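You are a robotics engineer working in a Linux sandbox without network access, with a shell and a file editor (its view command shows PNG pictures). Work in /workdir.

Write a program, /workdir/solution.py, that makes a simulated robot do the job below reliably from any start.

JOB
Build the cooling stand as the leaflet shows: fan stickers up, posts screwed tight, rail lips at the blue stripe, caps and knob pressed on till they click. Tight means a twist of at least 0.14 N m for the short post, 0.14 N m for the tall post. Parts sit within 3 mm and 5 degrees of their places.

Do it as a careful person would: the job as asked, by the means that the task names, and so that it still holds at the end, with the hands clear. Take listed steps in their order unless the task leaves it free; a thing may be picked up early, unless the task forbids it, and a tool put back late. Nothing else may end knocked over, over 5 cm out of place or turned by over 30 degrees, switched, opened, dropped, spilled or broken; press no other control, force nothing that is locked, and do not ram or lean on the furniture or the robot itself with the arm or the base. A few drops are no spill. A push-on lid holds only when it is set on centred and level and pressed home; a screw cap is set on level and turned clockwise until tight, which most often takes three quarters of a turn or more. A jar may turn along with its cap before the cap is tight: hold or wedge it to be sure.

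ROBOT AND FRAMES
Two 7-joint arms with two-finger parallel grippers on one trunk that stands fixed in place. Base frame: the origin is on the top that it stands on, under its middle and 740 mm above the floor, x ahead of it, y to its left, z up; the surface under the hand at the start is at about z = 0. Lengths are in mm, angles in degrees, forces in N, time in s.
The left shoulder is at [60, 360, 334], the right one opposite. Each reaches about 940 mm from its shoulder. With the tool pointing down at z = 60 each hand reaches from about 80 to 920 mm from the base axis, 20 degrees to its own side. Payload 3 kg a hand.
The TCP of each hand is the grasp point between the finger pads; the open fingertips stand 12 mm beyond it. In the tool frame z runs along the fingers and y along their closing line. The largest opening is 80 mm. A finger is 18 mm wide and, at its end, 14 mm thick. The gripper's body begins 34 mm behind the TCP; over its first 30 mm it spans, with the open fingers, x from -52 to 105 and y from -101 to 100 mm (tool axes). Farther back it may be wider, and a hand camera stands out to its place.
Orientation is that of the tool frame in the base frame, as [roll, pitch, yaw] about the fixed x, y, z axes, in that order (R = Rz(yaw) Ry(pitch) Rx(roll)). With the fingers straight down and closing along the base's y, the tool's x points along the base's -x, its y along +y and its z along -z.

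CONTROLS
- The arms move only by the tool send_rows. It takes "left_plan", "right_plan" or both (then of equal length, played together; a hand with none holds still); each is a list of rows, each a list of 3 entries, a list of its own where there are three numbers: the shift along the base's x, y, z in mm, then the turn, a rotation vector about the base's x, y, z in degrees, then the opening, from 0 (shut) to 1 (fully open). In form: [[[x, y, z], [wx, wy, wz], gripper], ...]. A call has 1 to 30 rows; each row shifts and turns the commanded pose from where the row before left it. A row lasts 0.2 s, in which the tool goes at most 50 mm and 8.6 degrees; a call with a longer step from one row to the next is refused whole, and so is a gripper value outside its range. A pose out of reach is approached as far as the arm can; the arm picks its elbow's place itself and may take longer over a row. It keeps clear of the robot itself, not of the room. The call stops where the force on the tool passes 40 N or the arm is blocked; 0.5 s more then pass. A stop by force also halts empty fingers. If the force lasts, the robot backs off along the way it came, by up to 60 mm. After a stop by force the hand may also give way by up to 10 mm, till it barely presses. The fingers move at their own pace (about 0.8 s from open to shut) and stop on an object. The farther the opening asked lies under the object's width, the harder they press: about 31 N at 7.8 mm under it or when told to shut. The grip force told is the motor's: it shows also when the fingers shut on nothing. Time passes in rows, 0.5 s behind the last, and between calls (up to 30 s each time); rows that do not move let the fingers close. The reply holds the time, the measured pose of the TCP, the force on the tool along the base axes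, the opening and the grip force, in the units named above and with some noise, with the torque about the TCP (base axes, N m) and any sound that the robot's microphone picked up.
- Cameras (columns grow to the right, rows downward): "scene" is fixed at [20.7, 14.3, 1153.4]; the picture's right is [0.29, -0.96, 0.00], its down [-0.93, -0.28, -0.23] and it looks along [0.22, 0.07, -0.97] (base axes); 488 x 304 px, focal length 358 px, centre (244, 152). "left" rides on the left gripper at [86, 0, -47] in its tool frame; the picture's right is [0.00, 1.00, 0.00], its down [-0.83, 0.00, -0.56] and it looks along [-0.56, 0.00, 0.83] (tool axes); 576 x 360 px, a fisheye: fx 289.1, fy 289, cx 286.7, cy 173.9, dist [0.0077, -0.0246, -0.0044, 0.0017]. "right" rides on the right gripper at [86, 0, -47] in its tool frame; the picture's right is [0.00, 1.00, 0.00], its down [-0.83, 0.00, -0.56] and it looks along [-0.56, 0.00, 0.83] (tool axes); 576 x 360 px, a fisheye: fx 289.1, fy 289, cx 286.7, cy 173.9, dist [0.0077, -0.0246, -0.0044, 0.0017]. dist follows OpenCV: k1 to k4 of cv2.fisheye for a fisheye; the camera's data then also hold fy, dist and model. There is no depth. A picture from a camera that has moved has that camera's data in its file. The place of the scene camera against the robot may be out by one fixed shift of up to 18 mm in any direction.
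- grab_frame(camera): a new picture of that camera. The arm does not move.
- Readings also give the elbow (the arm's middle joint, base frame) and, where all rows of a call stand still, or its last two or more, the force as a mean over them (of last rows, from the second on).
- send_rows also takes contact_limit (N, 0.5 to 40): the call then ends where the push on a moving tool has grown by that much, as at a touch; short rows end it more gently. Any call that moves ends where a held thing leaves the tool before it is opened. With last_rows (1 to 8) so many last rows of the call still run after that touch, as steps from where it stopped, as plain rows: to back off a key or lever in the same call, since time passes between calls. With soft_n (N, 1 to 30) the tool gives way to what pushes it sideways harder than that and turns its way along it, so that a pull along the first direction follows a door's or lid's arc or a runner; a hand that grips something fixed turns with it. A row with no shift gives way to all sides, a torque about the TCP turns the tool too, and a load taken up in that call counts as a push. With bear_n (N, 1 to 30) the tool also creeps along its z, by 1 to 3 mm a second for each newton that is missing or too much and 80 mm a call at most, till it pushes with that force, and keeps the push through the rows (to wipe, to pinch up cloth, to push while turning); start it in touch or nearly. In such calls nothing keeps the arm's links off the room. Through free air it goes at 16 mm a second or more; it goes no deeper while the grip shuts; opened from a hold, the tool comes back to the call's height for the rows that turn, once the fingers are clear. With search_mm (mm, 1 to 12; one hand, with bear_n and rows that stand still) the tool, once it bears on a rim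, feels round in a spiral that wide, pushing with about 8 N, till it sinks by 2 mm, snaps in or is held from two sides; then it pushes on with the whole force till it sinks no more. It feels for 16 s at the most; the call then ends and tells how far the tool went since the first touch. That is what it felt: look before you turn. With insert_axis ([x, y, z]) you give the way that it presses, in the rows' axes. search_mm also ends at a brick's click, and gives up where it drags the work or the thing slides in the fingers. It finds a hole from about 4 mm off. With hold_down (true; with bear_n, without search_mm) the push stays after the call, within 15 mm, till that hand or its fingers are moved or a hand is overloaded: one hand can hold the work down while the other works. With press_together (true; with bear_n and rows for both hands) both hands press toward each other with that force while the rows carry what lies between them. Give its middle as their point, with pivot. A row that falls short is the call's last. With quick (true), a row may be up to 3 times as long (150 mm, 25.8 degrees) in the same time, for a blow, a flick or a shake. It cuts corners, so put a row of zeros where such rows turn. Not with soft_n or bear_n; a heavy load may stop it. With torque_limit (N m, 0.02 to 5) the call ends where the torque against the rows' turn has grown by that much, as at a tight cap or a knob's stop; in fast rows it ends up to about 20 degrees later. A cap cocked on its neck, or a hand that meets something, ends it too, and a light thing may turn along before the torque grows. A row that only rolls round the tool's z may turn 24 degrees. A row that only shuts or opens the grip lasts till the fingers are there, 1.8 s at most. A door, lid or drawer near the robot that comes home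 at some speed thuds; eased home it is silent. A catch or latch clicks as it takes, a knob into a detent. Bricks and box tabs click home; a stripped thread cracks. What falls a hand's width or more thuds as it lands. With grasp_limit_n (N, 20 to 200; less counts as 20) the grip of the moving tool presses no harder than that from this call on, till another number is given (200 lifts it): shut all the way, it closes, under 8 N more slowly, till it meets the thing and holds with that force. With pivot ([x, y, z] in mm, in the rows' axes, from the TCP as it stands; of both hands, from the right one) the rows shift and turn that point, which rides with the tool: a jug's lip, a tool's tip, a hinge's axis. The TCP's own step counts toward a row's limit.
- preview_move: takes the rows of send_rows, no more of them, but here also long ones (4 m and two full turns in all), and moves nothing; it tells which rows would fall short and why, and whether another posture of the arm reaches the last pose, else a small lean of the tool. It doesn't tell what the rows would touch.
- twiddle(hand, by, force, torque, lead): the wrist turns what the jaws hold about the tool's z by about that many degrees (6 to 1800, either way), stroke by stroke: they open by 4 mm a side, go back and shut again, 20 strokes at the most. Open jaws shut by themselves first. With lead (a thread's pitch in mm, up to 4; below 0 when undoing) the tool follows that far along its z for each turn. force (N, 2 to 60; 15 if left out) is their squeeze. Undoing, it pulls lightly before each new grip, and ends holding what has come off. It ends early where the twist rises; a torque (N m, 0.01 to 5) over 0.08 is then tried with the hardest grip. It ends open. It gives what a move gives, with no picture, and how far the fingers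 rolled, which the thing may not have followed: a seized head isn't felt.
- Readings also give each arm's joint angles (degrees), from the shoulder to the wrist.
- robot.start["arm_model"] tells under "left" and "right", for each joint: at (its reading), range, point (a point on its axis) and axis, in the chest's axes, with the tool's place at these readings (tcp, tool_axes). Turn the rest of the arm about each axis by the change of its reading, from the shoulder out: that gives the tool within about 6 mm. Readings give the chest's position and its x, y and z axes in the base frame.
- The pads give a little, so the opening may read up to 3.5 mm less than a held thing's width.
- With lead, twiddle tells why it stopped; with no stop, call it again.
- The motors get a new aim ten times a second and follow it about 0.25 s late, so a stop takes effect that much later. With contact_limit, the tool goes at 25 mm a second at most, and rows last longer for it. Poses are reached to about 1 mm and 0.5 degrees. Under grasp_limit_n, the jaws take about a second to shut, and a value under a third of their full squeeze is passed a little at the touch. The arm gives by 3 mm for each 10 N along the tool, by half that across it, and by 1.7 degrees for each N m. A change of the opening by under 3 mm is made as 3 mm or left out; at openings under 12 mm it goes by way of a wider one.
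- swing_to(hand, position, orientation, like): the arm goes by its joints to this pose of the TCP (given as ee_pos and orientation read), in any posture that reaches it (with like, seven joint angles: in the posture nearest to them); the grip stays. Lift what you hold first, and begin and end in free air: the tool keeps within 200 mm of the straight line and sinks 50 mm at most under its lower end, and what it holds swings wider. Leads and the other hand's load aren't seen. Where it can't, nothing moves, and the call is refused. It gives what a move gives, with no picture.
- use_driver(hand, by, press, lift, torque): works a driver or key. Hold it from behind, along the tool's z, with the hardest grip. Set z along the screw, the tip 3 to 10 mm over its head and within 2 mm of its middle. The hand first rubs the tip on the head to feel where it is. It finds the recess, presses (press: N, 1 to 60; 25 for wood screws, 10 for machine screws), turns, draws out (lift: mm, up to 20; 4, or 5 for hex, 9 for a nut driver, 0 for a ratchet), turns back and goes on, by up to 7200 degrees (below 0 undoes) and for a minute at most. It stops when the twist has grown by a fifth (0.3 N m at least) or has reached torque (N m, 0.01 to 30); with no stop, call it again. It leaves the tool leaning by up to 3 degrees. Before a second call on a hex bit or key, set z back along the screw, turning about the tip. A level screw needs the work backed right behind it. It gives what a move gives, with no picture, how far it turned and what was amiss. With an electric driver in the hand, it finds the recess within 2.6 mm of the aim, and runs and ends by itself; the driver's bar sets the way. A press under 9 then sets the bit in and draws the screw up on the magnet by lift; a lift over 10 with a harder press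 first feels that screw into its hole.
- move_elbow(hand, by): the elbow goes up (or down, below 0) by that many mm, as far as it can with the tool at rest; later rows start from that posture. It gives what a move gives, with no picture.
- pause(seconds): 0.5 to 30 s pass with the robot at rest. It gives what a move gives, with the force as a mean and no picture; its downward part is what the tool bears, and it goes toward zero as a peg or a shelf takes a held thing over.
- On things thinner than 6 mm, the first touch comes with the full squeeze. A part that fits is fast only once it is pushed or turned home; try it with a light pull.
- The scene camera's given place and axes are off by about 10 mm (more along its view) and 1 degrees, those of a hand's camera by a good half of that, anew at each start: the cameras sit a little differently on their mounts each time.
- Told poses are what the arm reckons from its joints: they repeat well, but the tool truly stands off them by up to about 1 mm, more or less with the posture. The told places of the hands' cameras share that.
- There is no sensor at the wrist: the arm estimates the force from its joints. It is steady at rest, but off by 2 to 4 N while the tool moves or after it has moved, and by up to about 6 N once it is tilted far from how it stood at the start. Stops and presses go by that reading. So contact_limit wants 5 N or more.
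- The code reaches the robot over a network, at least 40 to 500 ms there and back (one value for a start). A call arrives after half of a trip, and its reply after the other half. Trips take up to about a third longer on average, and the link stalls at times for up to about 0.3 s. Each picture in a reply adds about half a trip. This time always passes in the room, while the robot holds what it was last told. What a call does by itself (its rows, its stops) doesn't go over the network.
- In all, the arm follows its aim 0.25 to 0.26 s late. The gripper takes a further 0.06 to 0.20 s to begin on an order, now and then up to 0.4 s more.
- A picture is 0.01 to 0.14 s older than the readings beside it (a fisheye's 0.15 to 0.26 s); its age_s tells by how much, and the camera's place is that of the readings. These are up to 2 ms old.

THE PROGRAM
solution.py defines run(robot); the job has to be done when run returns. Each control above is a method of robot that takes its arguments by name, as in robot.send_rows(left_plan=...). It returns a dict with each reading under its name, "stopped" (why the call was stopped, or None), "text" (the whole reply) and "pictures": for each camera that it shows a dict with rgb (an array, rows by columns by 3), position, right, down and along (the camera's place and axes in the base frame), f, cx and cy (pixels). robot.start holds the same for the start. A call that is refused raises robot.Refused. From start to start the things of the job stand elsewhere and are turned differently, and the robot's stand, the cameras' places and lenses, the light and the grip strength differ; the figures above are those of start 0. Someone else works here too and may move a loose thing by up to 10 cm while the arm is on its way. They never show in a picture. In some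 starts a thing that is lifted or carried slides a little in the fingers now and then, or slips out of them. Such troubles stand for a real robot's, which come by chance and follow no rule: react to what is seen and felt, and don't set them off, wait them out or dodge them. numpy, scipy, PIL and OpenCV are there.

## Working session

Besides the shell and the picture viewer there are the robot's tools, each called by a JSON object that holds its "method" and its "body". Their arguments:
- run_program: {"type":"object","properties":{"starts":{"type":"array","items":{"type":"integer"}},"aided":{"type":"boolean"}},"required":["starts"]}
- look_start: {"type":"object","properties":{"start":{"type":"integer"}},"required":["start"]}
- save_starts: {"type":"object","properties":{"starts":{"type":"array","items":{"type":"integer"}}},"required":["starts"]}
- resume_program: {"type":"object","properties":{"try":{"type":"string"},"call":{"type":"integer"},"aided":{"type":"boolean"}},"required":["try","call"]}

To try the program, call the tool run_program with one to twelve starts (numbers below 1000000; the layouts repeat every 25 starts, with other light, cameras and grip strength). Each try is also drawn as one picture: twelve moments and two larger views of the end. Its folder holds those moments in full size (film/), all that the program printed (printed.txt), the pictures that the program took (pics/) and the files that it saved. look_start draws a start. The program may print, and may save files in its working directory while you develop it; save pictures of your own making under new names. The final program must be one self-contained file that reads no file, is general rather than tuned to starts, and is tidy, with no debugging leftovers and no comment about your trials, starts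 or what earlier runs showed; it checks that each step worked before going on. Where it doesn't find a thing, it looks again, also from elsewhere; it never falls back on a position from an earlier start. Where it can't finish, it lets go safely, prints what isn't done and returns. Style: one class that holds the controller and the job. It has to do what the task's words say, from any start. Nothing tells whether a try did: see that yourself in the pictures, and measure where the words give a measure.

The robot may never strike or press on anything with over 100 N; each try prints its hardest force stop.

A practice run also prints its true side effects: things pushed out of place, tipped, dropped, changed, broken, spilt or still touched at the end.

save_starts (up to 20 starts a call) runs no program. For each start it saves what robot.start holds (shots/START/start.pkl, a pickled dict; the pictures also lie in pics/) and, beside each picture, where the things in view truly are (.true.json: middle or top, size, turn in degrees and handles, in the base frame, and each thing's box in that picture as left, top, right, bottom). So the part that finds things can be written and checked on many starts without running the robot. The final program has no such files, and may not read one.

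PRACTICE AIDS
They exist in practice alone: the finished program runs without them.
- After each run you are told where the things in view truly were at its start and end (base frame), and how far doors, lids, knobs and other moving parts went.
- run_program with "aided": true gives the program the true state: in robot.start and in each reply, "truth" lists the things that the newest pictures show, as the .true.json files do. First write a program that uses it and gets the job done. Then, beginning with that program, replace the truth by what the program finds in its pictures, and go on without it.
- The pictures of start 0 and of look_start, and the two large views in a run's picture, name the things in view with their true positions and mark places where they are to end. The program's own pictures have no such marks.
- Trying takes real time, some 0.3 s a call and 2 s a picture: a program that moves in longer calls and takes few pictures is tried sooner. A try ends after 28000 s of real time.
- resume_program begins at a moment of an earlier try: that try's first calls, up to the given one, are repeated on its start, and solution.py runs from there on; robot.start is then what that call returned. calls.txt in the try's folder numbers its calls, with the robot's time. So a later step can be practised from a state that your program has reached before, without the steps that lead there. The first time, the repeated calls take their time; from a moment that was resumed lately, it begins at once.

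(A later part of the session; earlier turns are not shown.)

{"method": "run_program", "body": {"starts": [1,4,11,13,14,16,22,23], "aided": true}}

```text
start 1: the program ran to its end; ended at 80 s after 62 calls; force stops 0; side effects: none; picture: runs/008_start1/film.png
truly, at the start (base frame, mm): cooler plate middle [256.0, 40.0, 27.0], turned 173.0 degrees; small fan middle [158.0, 265.0, 8.0], turned 60.0 degrees; fan guard middle [360.0, 270.0, 16.0], turned -90.0 degrees; small fan middle [278.0, 383.0, 8.0], turned -47.0 degrees; fan guard middle [358.0, 368.0, 16.0], turned -88.0 degrees; fan guard middle [360.0, 440.0, 16.0], turned -90.0 degrees; lipped rail middle [528.0, 346.0, 14.0], turned -112.0 degrees; plain rail middle [440.0, -275.0, 7.0], turned -90.0 degrees; pin cap middle [290.0, -216.0, 7.0], turned -32.0 degrees; pin cap middle [325.0, -433.0, 7.0], turned 15.0 degrees; short post middle [354.0, -201.0, 13.0], turned -90.0 degrees; short post middle [291.0, -150.0, 26.0], turned -76.0 degrees; tall post middle [357.0, -330.0, 13.0], turned 177.0 degrees; tall post middle [226.0, -411.0, 13.0], turned -11.0 degrees; speed knob middle [365.0, -113.0, 8.0], turned -103.0 degrees; leaflet middle [582.0, -36.0, 133.0], turned -91.0 degrees
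truly, at the end (base frame, mm): cooler plate middle [256.0, 40.0, 27.0], turned 173.0 degrees; small fan middle [158.0, 265.0, 8.0], turned 60.0 degrees; fan guard middle [360.0, 270.0, 16.0], turned -90.0 degrees; small fan middle [278.0, 383.0, 8.0], turned -47.0 degrees; fan guard middle [358.0, 368.0, 16.0], turned -88.0 degrees; small fan middle [116.0, 515.0, 8.0], turned 55.0 degrees; fan guard middle [360.0, 440.0, 16.0], turned -90.0 degrees; lipped rail middle [528.0, 346.0, 14.0], turned -112.0 degrees; plain rail middle [440.0, -275.0, 7.0], turned -90.0 degrees; pin cap middle [70.0, -91.0, 7.0], turned -118.0 degrees; pin cap middle [290.0, -216.0, 7.0], turned -32.0 degrees; pin cap middle [183.0, -221.0, 7.0], turned -14.0 degrees; pin cap middle [221.0, -193.0, 7.0], turned 92.0 degrees; pin cap middle [145.0, -267.0, 7.0], turned 37.0 degrees; pin cap middle [325.0, -433.0, 7.0], turned 15.0 degrees; short post middle [354.0, -201.0, 13.0], turned -90.0 degrees
left 0 [ 64.2 -12.6   1.  161.6   0.2  30.8  85.2]
left 60 [ 66.2  -1.5  -3.7 138.9  -8.   67.1 -12.7]
left 120 [ 51.7 -12.1   0.2 161.    0.6  31.2 -88.7]
left 180 [  58.5   -6.    -3.9  154.1   -0.9   32.  -144.6]
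left -60 [ 46.6 -10.6  19.5 158.6   6.4  31.5 100.4]
right 0 [ 63.   -1.1   6.5 148.2   0.4  32.8  89.2]
right 60 [ 54.7   8.7   5.3 125.7   8.1  69.5  15.7]
right 120 [ 49.9  -1.9   8.5 149.    0.4  33.1 -82. ]
right 180 [  49.8    0.3    8.7  146.3    0.    33.4 -101.7]
right -60 [ -14.1   27.5   79.4  138.3  -40.8   44.2 -184.2]

start 4: the program ran to its end; ended at 72 s after 58 calls; force stops 0; side effects: none; picture: runs/008_start4/film.png
truly, at the start (base frame, mm): cooler plate middle [257.0, 155.0, 27.0], turned -89.0 degrees; small fan middle [268.0, 359.0, 8.0], turned 4.0 degrees; fan guard middle [357.0, 362.0, 16.0], turned -91.0 degrees; small fan middle [144.0, 513.0, 8.0], turned -159.0 degrees; fan guard middle [363.0, 467.0, 16.0], turned -84.0 degrees; small fan middle [201.0, 607.0, 8.0], turned 107.0 degrees; fan guard middle [360.0, 540.0, 16.0], turned -90.0 degrees; lipped rail middle [468.0, 415.0, 14.0], turned -84.0 degrees; plain rail middle [469.0, -168.0, 7.0], turned -97.0 degrees; pin cap middle [243.0, -111.0, 7.0], turned -138.0 degrees; pin cap middle [402.0, -78.0, 7.0], turned 108.0 degrees; pin cap middle [298.0, -108.0, 7.0], turned -122.0 degrees; pin cap middle [278.0, -284.0, 7.0], turned 26.0 degrees; short post middle [395.0, -146.0, 13.0], turned -14.0 degrees; short post middle [316.0, -184.0, 13.0], turned 133.0 degrees; tall post middle [398.0, -246.0, 13.0], turned 110.0 degrees
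truly, at the end (base frame, mm): cooler plate middle [257.0, 155.0, 27.0], turned -89.0 degrees; small fan middle [268.0, 359.0, 8.0], turned 4.0 degrees; fan guard middle [357.0, 362.0, 16.0], turned -91.0 degrees; small fan middle [144.0, 513.0, 8.0], turned -159.0 degrees; fan guard middle [363.0, 467.0, 16.0], turned -84.0 degrees; small fan middle [201.0, 607.0, 8.0], turned 107.0 degrees; fan guard middle [360.0, 540.0, 16.0], turned -90.0 degrees; lipped rail middle [468.0, 415.0, 14.0], turned -84.0 degrees; plain rail middle [469.0, -168.0, 7.0], turned -97.0 degrees; pin cap middle [117.0, 16.0, 7.0], turned -119.0 degrees; pin cap middle [243.0, -111.0, 7.0], turned -138.0 degrees; pin cap middle [402.0, -78.0, 7.0], turned 108.0 degrees; pin cap middle [155.0, -186.0, 7.0], turned 139.0 degrees; pin cap middle [298.0, -108.0, 7.0], turned -122.0 degrees; pin cap middle [278.0, -284.0, 7.0], turned 26.0 degrees; short post middle [395.0, -146.0, 13.0], turned -14.0 degrees
no left 0
left 60 [ 36.6 -16.2   8.3 154.6   4.3  66.3   1.5]
left 120 [ -15.5  -53.8   68.6  169.9   62.6   58.  -144.4]
left 180 [  30.3  -21.2   15.1  169.    10.6   32.  -164.6]
left -60 [ 107.   -44.9  -67.3  166.9  -56.7   51.  -188.5]
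right 0 [ 43.5  14.1  29.7 129.4 -11.   39.   81.1]
right 60 [ 65.3  24.4  -0.4 102.3  10.7  76.4  20.3]
right 120 [ 60.8   9.2   5.6 134.1  -1.3  36.9 -32.6]
right 180 [ 6.480e+01  1.450e+01 -2.000e-01  1.262e+02  1.000e-01  3.940e+01
 -9.560e+01]
right -60 [  23.5   29.4   50.   117.3  -31.    47.  -188.1]

start 11: the program ran to its end; ended at 81 s after 61 calls; force stops 0; side effects: none; picture: runs/008_start11/film.png
truly, at the start (base frame, mm): cooler plate middle [308.0, -146.0, 27.0], turned -93.0 degrees; small fan middle [75.0, -76.0, 8.0], turned -75.0 degrees; fan guard middle [360.0, 70.0, 16.0], turned -90.0 degrees; small fan middle [94.0, 114.0, 8.0], turned 163.0 degrees; fan guard middle [365.0, 170.0, 16.0], turned -89.0 degrees; small fan middle [168.0, 270.0, 8.0], turned 161.0 degrees; fan guard middle [360.0, 240.0, 16.0], turned -90.0 degrees; lipped rail middle [466.0, 183.0, 14.0], turned -90.0 degrees; plain rail middle [439.0, -477.0, 7.0], turned -95.0 degrees; pin cap middle [150.0, -301.0, 7.0], turned -143.0 degrees; pin cap middle [364.0, -361.0, 7.0], turned -115.0 degrees; pin cap middle [289.0, -405.0, 7.0], turned -21.0 degrees; pin cap middle [361.0, -406.0, 7.0], turned -54.0 degrees; pin cap middle [212.0, -506.0, 7.0], turned -41.0 degrees; pin cap middle [353.0, -645.0, 7.0], turned -11.0 degrees; short post middle [302.0, -356.0, 26.0], turned -113.0 degrees
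truly, at the end (base frame, mm): cooler plate middle [308.0, -146.0, 27.0], turned -93.0 degrees; small fan middle [75.0, -76.0, 8.0], turned -75.0 degrees; fan guard middle [360.0, 70.0, 16.0], turned -90.0 degrees; small fan middle [94.0, 114.0, 8.0], turned 163.0 degrees; fan guard middle [365.0, 170.0, 16.0], turned -89.0 degrees; small fan middle [168.0, 270.0, 8.0], turned 161.0 degrees; fan guard middle [360.0, 240.0, 16.0], turned -90.0 degrees; lipped rail middle [466.0, 183.0, 14.0], turned -90.0 degrees; plain rail middle [439.0, -477.0, 7.0], turned -95.0 degrees; pin cap middle [150.0, -301.0, 7.0], turned -143.0 degrees; pin cap middle [364.0, -361.0, 7.0], turned -115.0 degrees; pin cap middle [289.0, -405.0, 7.0], turned -21.0 degrees; pin cap middle [361.0, -406.0, 7.0], turned -54.0 degrees; pin cap middle [212.0, -506.0, 7.0], turned -41.0 degrees; pin cap middle [353.0, -645.0, 7.0], turned -11.0 degrees; short post middle [302.0, -356.0, 26.0], turned -113.0 degrees
left 0 [ 65.7  13.4   2.2 127.9  -0.5  38.7  68.3]
left 60 [53.6 27.3  8.  98.   5.4 78.4 19.4]
left 120 [ 6.030e+01  1.110e+01  8.000e-01  1.313e+02 -1.000e-01  3.770e+01
 -3.880e+01]
left 180 [  60.4   16.7   -0.9  122.8    0.5   40.5 -100.8]
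left -60 [103.   21.5 -35.6 121.2  18.3  42.5  95.3]
right 0 [ -1.3 -39.5  61.6 168.3  50.7  46.   33.4]
right 60 [ 4.070e+01 -8.800e+00 -1.000e-01  1.471e+02  3.000e-01  6.640e+01
  5.000e-01]
right 120 [  33.8  -18.2   -0.4  167.    -0.3   31.2 -106.2]
right 180 [  39.1  -12.6   -0.8  161.6   -0.4   31.  -161.3]
right -60 [-13.7 -34.4  69.6 160.9  49.2  44.3  92.2]

start 13: the program ran to its end; ended at 105 s after 60 calls; force stops 0; side effects: none; picture: runs/008_start13/film.png
truly, at the start (base frame, mm): cooler plate middle [303.0, 49.0, 27.0], turned -91.0 degrees; small fan middle [249.0, 273.0, 8.0], turned -82.0 degrees; fan guard middle [360.0, 267.0, 16.0], turned -92.0 degrees; small fan middle [254.0, 366.0, 8.0], turned -96.0 degrees; fan guard middle [358.0, 370.0, 16.0], turned -89.0 degrees; small fan middle [241.0, 485.0, 8.0], turned -71.0 degrees; fan guard middle [360.0, 440.0, 16.0], turned -90.0 degrees; lipped rail middle [454.0, 378.0, 14.0], turned -89.0 degrees; plain rail middle [575.0, -243.0, 7.0], turned -67.0 degrees; pin cap middle [314.0, -144.0, 7.0], turned -2.0 degrees; pin cap middle [352.0, -178.0, 7.0], turned -154.0 degrees; short post middle [208.0, -176.0, 26.0], turned -82.0 degrees; short post middle [449.0, -255.0, 13.0], turned 62.0 degrees; tall post middle [395.0, -359.0, 13.0], turned 101.0 degrees; tall post middle [313.0, -423.0, 13.0], turned -74.0 degrees; speed knob middle [288.0, -207.0, 8.0], turned 177.0 degrees
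truly, at the end (base frame, mm): cooler plate middle [303.0, 49.0, 27.0], turned -91.0 degrees; small fan middle [249.0, 273.0, 8.0], turned -82.0 degrees; fan guard middle [360.0, 267.0, 16.0], turned -92.0 degrees; small fan middle [254.0, 366.0, 8.0], turned -96.0 degrees; fan guard middle [358.0, 370.0, 16.0], turned -89.0 degrees; small fan middle [241.0, 485.0, 8.0], turned -71.0 degrees; fan guard middle [360.0, 440.0, 16.0], turned -90.0 degrees; lipped rail middle [454.0, 378.0, 14.0], turned -89.0 degrees; plain rail middle [575.0, -243.0, 7.0], turned -67.0 degrees; pin cap middle [255.0, -155.0, 7.0], turned 178.0 degrees; pin cap middle [132.0, -120.0, 7.0], turned -146.0 degrees; pin cap middle [314.0, -144.0, 7.0], turned -2.0 degrees; pin cap middle [352.0, -178.0, 7.0], turned -154.0 degrees; pin cap middle [245.0, -414.0, 7.0], turned 24.0 degrees; short post middle [208.0, -176.0, 26.0], turned -82.0 degrees; short post middle [449.0, -255.0, 13.0], turned 62.0 degrees
left 0 [ 56.7 -10.1   1.6 158.8   0.7  31.5  77.7]
left 60 [ 54.3   1.7  -4.5 134.7   4.6  68.3   7.3]
left 120 [ 46.7  -8.3  -1.1 156.8  -0.3  31.3 -94.1]
left 180 [  51.4   -2.6   -2.5  150.    -0.4   32.7 -150.7]
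left -60 [ 37.8  -8.2  21.5 156.1   5.5  31.7  94.3]
right 0 [ 5.970e+01  2.700e+00  4.700e+00  1.431e+02 -1.000e-01  3.430e+01
  8.460e+01]
right 60 [ 45.9  13.7  10.8 118.6   4.7  71.8  14.4]
right 120 [ 5.26e+01 -1.10e+00  3.20e+00  1.48e+02 -1.00e-01  3.30e+01 -4.42e+01]
right 180 [  49.4    5.     4.8  140.    -0.6   35.1 -105.2]
right -60 [ 92.8   5.5 -28.1 140.3   4.4  35.  101.1]

start 14: the program ran to its end; ended at 88 s after 63 calls; force stops 0; side effects: none; picture: runs/008_start14/film.png
truly, at the start (base frame, mm): cooler plate middle [299.0, 180.0, 27.0], turned 91.0 degrees; small fan middle [259.0, 408.0, 8.0], turned -59.0 degrees; fan guard middle [360.0, 370.0, 16.0], turned -90.0 degrees; small fan middle [156.0, 462.0, 8.0], turned 2.0 degrees; fan guard middle [360.0, 460.0, 16.0], turned -85.0 degrees; small fan middle [145.0, 605.0, 8.0], turned -156.0 degrees; fan guard middle [360.0, 540.0, 16.0], turned -90.0 degrees; lipped rail middle [460.0, 490.0, 14.0], turned 72.0 degrees; plain rail middle [491.0, -199.0, 7.0], turned -79.0 degrees; pin cap middle [277.0, -83.0, 7.0], turned 98.0 degrees; pin cap middle [312.0, -100.0, 7.0], turned -64.0 degrees; pin cap middle [287.0, -340.0, 7.0], turned -133.0 degrees; short post middle [381.0, -127.0, 13.0], turned 106.0 degrees; short post middle [339.0, -206.0, 13.0], turned -151.0 degrees; tall post middle [456.0, -286.0, 13.0], turned 149.0 degrees; tall post middle [372.0, -301.0, 13.0], turned 98.0 degrees
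truly, at the end (base frame, mm): cooler plate middle [299.0, 180.0, 27.0], turned 91.0 degrees; small fan middle [259.0, 408.0, 8.0], turned -59.0 degrees; fan guard middle [360.0, 370.0, 16.0], turned -90.0 degrees; small fan middle [156.0, 462.0, 8.0], turned 2.0 degrees; fan guard middle [360.0, 460.0, 16.0], turned -85.0 degrees; small fan middle [145.0, 605.0, 8.0], turned -156.0 degrees; fan guard middle [360.0, 540.0, 16.0], turned -90.0 degrees; lipped rail middle [460.0, 490.0, 14.0], turned 72.0 degrees; plain rail middle [491.0, -199.0, 7.0], turned -79.0 degrees; pin cap middle [152.0, -139.0, 7.0], turned -126.0 degrees; pin cap middle [162.0, -222.0, 7.0], turned -56.0 degrees; pin cap middle [287.0, -340.0, 7.0], turned -133.0 degrees; short post middle [381.0, -127.0, 13.0], turned 106.0 degrees; short post middle [339.0, -206.0, 13.0], turned -151.0 degrees; tall post middle [456.0, -286.0, 13.0], turned 149.0 degrees; tall post middle [372.0, -301.0, 13.0], turned 98.0 degrees
left 0 [-11.7 -69.6  74.2 170.8  71.2  72.5  17.5]
left 60 [ 32.2 -13.3   5.7 151.9   0.   66.4  -2.4]
left 120 [ 78.7 -38.5 -61.3 167.8 -50.   45.3 -76.4]
left 180 [  35.8  -17.5   -1.1  166.4   -0.5   31.  -164.9]
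left -60 [-12.9 -43.4  68.5 165.3  56.2  50.3  85.2]
right 0 [ 68.5  17.4   1.7 121.8  -1.   40.8  70.7]
right 60 [55.2 31.8  9.  90.9  5.1 80.6 21.9]
right 120 [ 62.7  14.7   1.  125.9  -0.5  39.4 -35.8]
right 180 [ 63.2  20.3  -1.3 117.4   0.5  42.2 -98.3]
right -60 [  20.5   39.    53.6  107.5  -38.6   53.9 -187.6]

start 16: the program ran to its end; ended at 104 s after 66 calls; force stops 0; side effects: none; picture: runs/008_start16/film.png
truly, at the start (base frame, mm): cooler plate middle [195.0, -51.0, 27.0], turned -98.0 degrees; small fan middle [92.0, 205.0, 8.0], turned 171.0 degrees; fan guard middle [360.0, 159.0, 16.0], turned -84.0 degrees; small fan middle [264.0, 176.0, 8.0], turned 43.0 degrees; fan guard middle [360.0, 235.0, 16.0], turned -80.0 degrees; small fan middle [240.0, 352.0, 8.0], turned 9.0 degrees; fan guard middle [356.0, 306.0, 16.0], turned -86.0 degrees; lipped rail middle [573.0, 259.0, 14.0], turned 107.0 degrees; plain rail middle [460.0, -410.0, 7.0], turned -89.0 degrees; pin cap middle [267.0, -259.0, 7.0], turned 155.0 degrees; pin cap middle [302.0, -260.0, 7.0], turned 38.0 degrees; pin cap middle [384.0, -264.0, 7.0], turned -75.0 degrees; pin cap middle [413.0, -379.0, 7.0], turned 146.0 degrees; pin cap middle [208.0, -343.0, 7.0], turned 155.0 degrees; pin cap middle [252.0, -550.0, 7.0], turned -36.0 degrees; short post middle [416.0, -210.0, 26.0], turned -94.0 degrees
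truly, at the end (base frame, mm): cooler plate middle [195.0, -51.0, 27.0], turned -98.0 degrees; small fan middle [92.0, 205.0, 8.0], turned 171.0 degrees; fan guard middle [360.0, 159.0, 16.0], turned -84.0 degrees; small fan middle [264.0, 176.0, 8.0], turned 43.0 degrees; fan guard middle [360.0, 235.0, 16.0], turned -80.0 degrees; small fan middle [240.0, 352.0, 8.0], turned 9.0 degrees; fan guard middle [356.0, 306.0, 16.0], turned -86.0 degrees; lipped rail middle [573.0, 259.0, 14.0], turned 107.0 degrees; plain rail middle [460.0, -410.0, 7.0], turned -89.0 degrees; pin cap middle [267.0, -259.0, 7.0], turned 155.0 degrees; pin cap middle [302.0, -260.0, 7.0], turned 38.0 degrees; pin cap middle [384.0, -264.0, 7.0], turned -75.0 degrees; pin cap middle [413.0, -379.0, 7.0], turned 146.0 degrees; pin cap middle [208.0, -343.0, 7.0], turned 155.0 degrees; pin cap middle [252.0, -550.0, 7.0], turned -36.0 degrees; short post middle [416.0, -210.0, 26.0], turned -94.0 degrees
left 0 [-24.   23.1  97.2 149.7 -37.7  39.9 104.6]
left 60 [ 69.3   7.5   0.5 127.    4.3  70.1   7.4]
left 120 [ 64.9  -4.6   1.5 152.6   0.   32.1 -73.7]
left 180 [ 65.2  -2.4   0.9 149.8   0.   32.6 -93.9]
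left -60 [  -9.4   26.1   81.5  140.3  -39.8   42.9 -177.4]
right 0 [ 77.9 -21.1  -5.4 169.4  -3.7  31.9  76.1]
right 60 [ 75.2  -8.6 -14.3 147.1   7.7  64.7  16.8]
right 120 [ 66.2 -20.2  -8.5 168.8  -5.8  31.3 -76.8]
right 180 [ 6.210e+01 -1.270e+01 -6.000e-01  1.617e+02 -1.000e-01  3.080e+01
 -1.385e+02]
right -60 [ 125.6  -21.   -61.3  158.7  -31.9   36.3 -187.1]

start 22: the program ran to its end; ended at 82 s after 60 calls; force stops 0; side effects: none; picture: runs/008_start22/film.png
truly, at the start (base frame, mm): cooler plate middle [294.0, 94.0, 27.0], turned -96.0 degrees; small fan middle [205.0, 312.0, 8.0], turned 128.0 degrees; fan guard middle [360.0, 320.0, 16.0], turned -90.0 degrees; small fan middle [294.0, 342.0, 8.0], turned -91.0 degrees; fan guard middle [360.0, 405.0, 16.0], turned -90.0 degrees; small fan middle [289.0, 483.0, 8.0], turned 9.0 degrees; fan guard middle [363.0, 479.0, 16.0], turned -87.0 degrees; lipped rail middle [426.0, 417.0, 14.0], turned -89.0 degrees; plain rail middle [450.0, -240.0, 7.0], turned -86.0 degrees; pin cap middle [254.0, -93.0, 7.0], turned -143.0 degrees; pin cap middle [284.0, -145.0, 7.0], turned -172.0 degrees; pin cap middle [281.0, -208.0, 7.0], turned 20.0 degrees; pin cap middle [258.0, -259.0, 7.0], turned -90.0 degrees; short post middle [375.0, -116.0, 13.0], turned 175.0 degrees; short post middle [357.0, -177.0, 13.0], turned 112.0 degrees; tall post middle [342.0, -261.0, 13.0], turned -50.0 degrees
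truly, at the end (base frame, mm): cooler plate middle [294.0, 94.0, 27.0], turned -96.0 degrees; small fan middle [205.0, 312.0, 8.0], turned 128.0 degrees; fan guard middle [360.0, 320.0, 16.0], turned -90.0 degrees; small fan middle [294.0, 342.0, 8.0], turned -91.0 degrees; fan guard middle [360.0, 405.0, 16.0], turned -90.0 degrees; small fan middle [289.0, 483.0, 8.0], turned 9.0 degrees; fan guard middle [363.0, 479.0, 16.0], turned -87.0 degrees; lipped rail middle [426.0, 417.0, 14.0], turned -89.0 degrees; plain rail middle [450.0, -240.0, 7.0], turned -86.0 degrees; pin cap middle [254.0, -93.0, 7.0], turned -143.0 degrees; pin cap middle [140.0, -101.0, 7.0], turned 50.0 degrees; pin cap middle [284.0, -145.0, 7.0], turned -172.0 degrees; pin cap middle [281.0, -208.0, 7.0], turned 20.0 degrees; pin cap middle [180.0, -306.0, 7.0], turned -68.0 degrees; pin cap middle [258.0, -259.0, 7.0], turned -90.0 degrees; short post middle [375.0, -116.0, 13.0], turned 175.0 degrees
left 0 [ 53.5 -17.4   2.2 166.3   1.4  31.1  74.4]
left 60 [ 52.4  -4.4  -1.5 142.2  -4.3  67.1  -6.2]
left 120 [ 4.170e+01 -1.450e+01  1.000e-01  1.633e+02 -1.000e-01  3.130e+01
 -9.810e+01]
left 180 [  46.7   -8.7   -1.1  157.2   -0.7   31.4 -153.6]
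left -60 [ 128.5  -47.9  -81.8  153.7  -62.    56.4 -182.9]
right 0 [ 65.7   8.1   1.8 135.6  -0.2  36.6  87.7]
right 60 [ 62.2  18.7  -3.1 111.    9.3  74.2  14.5]
right 120 [ 57.9   3.9   1.7 141.6  -0.5  34.7 -39.7]
right 180 [  57.3    9.5    0.7  133.6   -0.4   36.9 -101.6]
right -60 [ 99.2  12.  -31.4 132.5  10.1  37.9 100.1]

start 23: the program ran to its end; ended at 69 s after 58 calls; force stops 0; side effects: none; picture: runs/008_start23/film.png
truly, at the start (base frame, mm): cooler plate middle [227.0, 131.0, 27.0], turned 176.0 degrees; small fan middle [187.0, 312.0, 8.0], turned -30.0 degrees; fan guard middle [360.0, 370.0, 16.0], turned -90.0 degrees; small fan middle [286.0, 293.0, 8.0], turned -173.0 degrees; fan guard middle [357.0, 448.0, 16.0], turned -87.0 degrees; small fan middle [129.0, 494.0, 8.0], turned 0.0 degrees; fan guard middle [360.0, 540.0, 16.0], turned -90.0 degrees; lipped rail middle [421.0, 446.0, 14.0], turned -90.0 degrees; plain rail middle [534.0, -171.0, 7.0], turned -82.0 degrees; pin cap middle [279.0, 0.0, 7.0], turned -132.0 degrees; pin cap middle [365.0, -167.0, 7.0], turned -51.0 degrees; pin cap middle [220.0, -109.0, 7.0], turned 59.0 degrees; pin cap middle [251.0, -347.0, 7.0], turned -80.0 degrees; short post middle [385.0, -44.0, 26.0], turned -108.0 degrees; short post middle [295.0, -90.0, 13.0], turned -22.0 degrees; tall post middle [290.0, -218.0, 13.0], turned -158.0 degrees
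truly, at the end (base frame, mm): cooler plate middle [227.0, 131.0, 27.0], turned 176.0 degrees; small fan middle [187.0, 312.0, 8.0], turned -30.0 degrees; fan guard middle [360.0, 370.0, 16.0], turned -90.0 degrees; small fan middle [286.0, 293.0, 8.0], turned -173.0 degrees; fan guard middle [357.0, 448.0, 16.0], turned -87.0 degrees; small fan middle [129.0, 494.0, 8.0], turned 0.0 degrees; fan guard middle [360.0, 540.0, 16.0], turned -90.0 degrees; lipped rail middle [421.0, 446.0, 14.0], turned -90.0 degrees; plain rail middle [534.0, -171.0, 7.0], turned -82.0 degrees; pin cap middle [279.0, 0.0, 7.0], turned -132.0 degrees; pin cap middle [81.0, -27.0, 7.0], turned 17.0 degrees; pin cap middle [220.0, -109.0, 7.0], turned 59.0 degrees; pin cap middle [153.0, -231.0, 7.0], turned -36.0 degrees; pin cap middle [251.0, -347.0, 7.0], turned -80.0 degrees; short post middle [385.0, -44.0, 26.0], turned -108.0 degrees; short post middle [295.0, -90.0, 13.0], turned -22.0 degrees
no left 0
left 60 [ 61.2 -16.2  -6.  154.8  -3.8  66.3  -1.6]
left 120 [  -6.7  -55.5   68.1  171.    63.    59.5 -137.1]
left 180 [  36.7  -22.1   15.9  169.8   11.    31.9 -157.7]
left -60 [ 111.2  -40.   -63.6  167.2  -52.3   46.8 -184.3]
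right 0 [ 23.3  13.1  51.8 135.4 -17.1  37.6  88.3]
right 60 [ 60.2  19.3   6.9 110.6   9.4  73.2  22.6]
right 120 [ 64.6   5.8   2.7 138.9  -0.6  35.2 -52.1]
right 180 [ 64.9   9.8   1.6 133.2  -0.5  37.2 -92.9]
right -60 [  19.8   25.6   54.5  124.1  -30.    44.6 -186.1]
```

```bash
cd /workdir && ls -la . src dev && cat dev/mk.sh && nproc && free -g
```

```text
.:
total 4876
drwxr-xr-x  9 agent agent    4096 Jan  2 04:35 .
drwxr-xr-x 22 root  root     4096 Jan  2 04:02 ..
drwxr-xr-x  2 agent agent    4096 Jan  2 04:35 __pycache__
drwxr-xr-x  2 agent agent    4096 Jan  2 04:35 dev
-rw-r--r--  1 agent agent 1623038 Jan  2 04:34 m.png
-rw-r--r--  1 agent agent 3293554 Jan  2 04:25 m2.png
drwxr-xr-x  2 agent agent    4096 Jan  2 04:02 pics
drwxr-xr-x 15 agent agent    4096 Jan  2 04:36 runs
drwxr-xr-x 27 agent agent    4096 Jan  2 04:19 shots
-rw-r--r--  1 agent agent   28357 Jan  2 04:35 solution.py
drwxr-xr-x  2 agent agent    4096 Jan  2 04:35 src
drwxr-xr-x  3 agent agent    4096 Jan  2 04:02 start0

dev:
total 88
drwxr-xr-x 2 agent agent  4096 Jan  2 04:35 .
drwxr-xr-x 9 agent agent  4096 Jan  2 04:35 ..
-rw-r--r-- 1 agent agent  2465 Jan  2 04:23 base.py
-rw-r--r-- 1 agent agent  1518 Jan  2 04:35 exp_collect.py
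-rw-r--r-- 1 agent agent  1134 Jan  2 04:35 fake.py
-rw-r--r-- 1 agent agent  2943 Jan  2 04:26 fit0.py
-rw-r--r-- 1 agent agent  2168 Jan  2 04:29 kin.py
-rwxr-xr-x 1 agent agent   119 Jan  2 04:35 mk.sh
-rw-r--r-- 1 agent agent 26839 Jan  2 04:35 sol.py
-rw-r--r-- 1 agent agent  1280 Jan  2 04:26 t1.py
-rw-r--r-- 1 agent agent   781 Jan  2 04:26 t2.py
-rw-r--r-- 1 agent agent  1698 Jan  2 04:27 t3.py
-rw-r--r-- 1 agent agent  1077 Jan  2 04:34 t4.py
-rw-r--r-- 1 agent agent  1263 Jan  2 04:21 viz.py
-rw-r--r-- 1 agent agent   324 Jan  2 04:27 x_lr.pkl
-rw-r--r-- 1 agent agent   292 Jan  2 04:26 x_r.pkl

src:
total 40
drwxr-xr-x 2 agent agent  4096 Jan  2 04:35 .
drwxr-xr-x 9 agent agent  4096 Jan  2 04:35 ..
-rw-r--r-- 1 agent agent 10842 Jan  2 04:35 a_geometry.py
-rw-r--r-- 1 agent agent  4237 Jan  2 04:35 b_parts.py
-rw-r--r-- 1 agent agent 11760 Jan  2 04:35 d_motion.py
#!/bin/bash
cd /workdir; cat src/*.py "$@" > solution.py; cat src/*.py > dev/sol.py; python3 -m py_compile solution.py
2
               total        used        free      shared  buff/cache   available
Mem:               3           0           3           0           0           3
Swap:              0           0           0
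```

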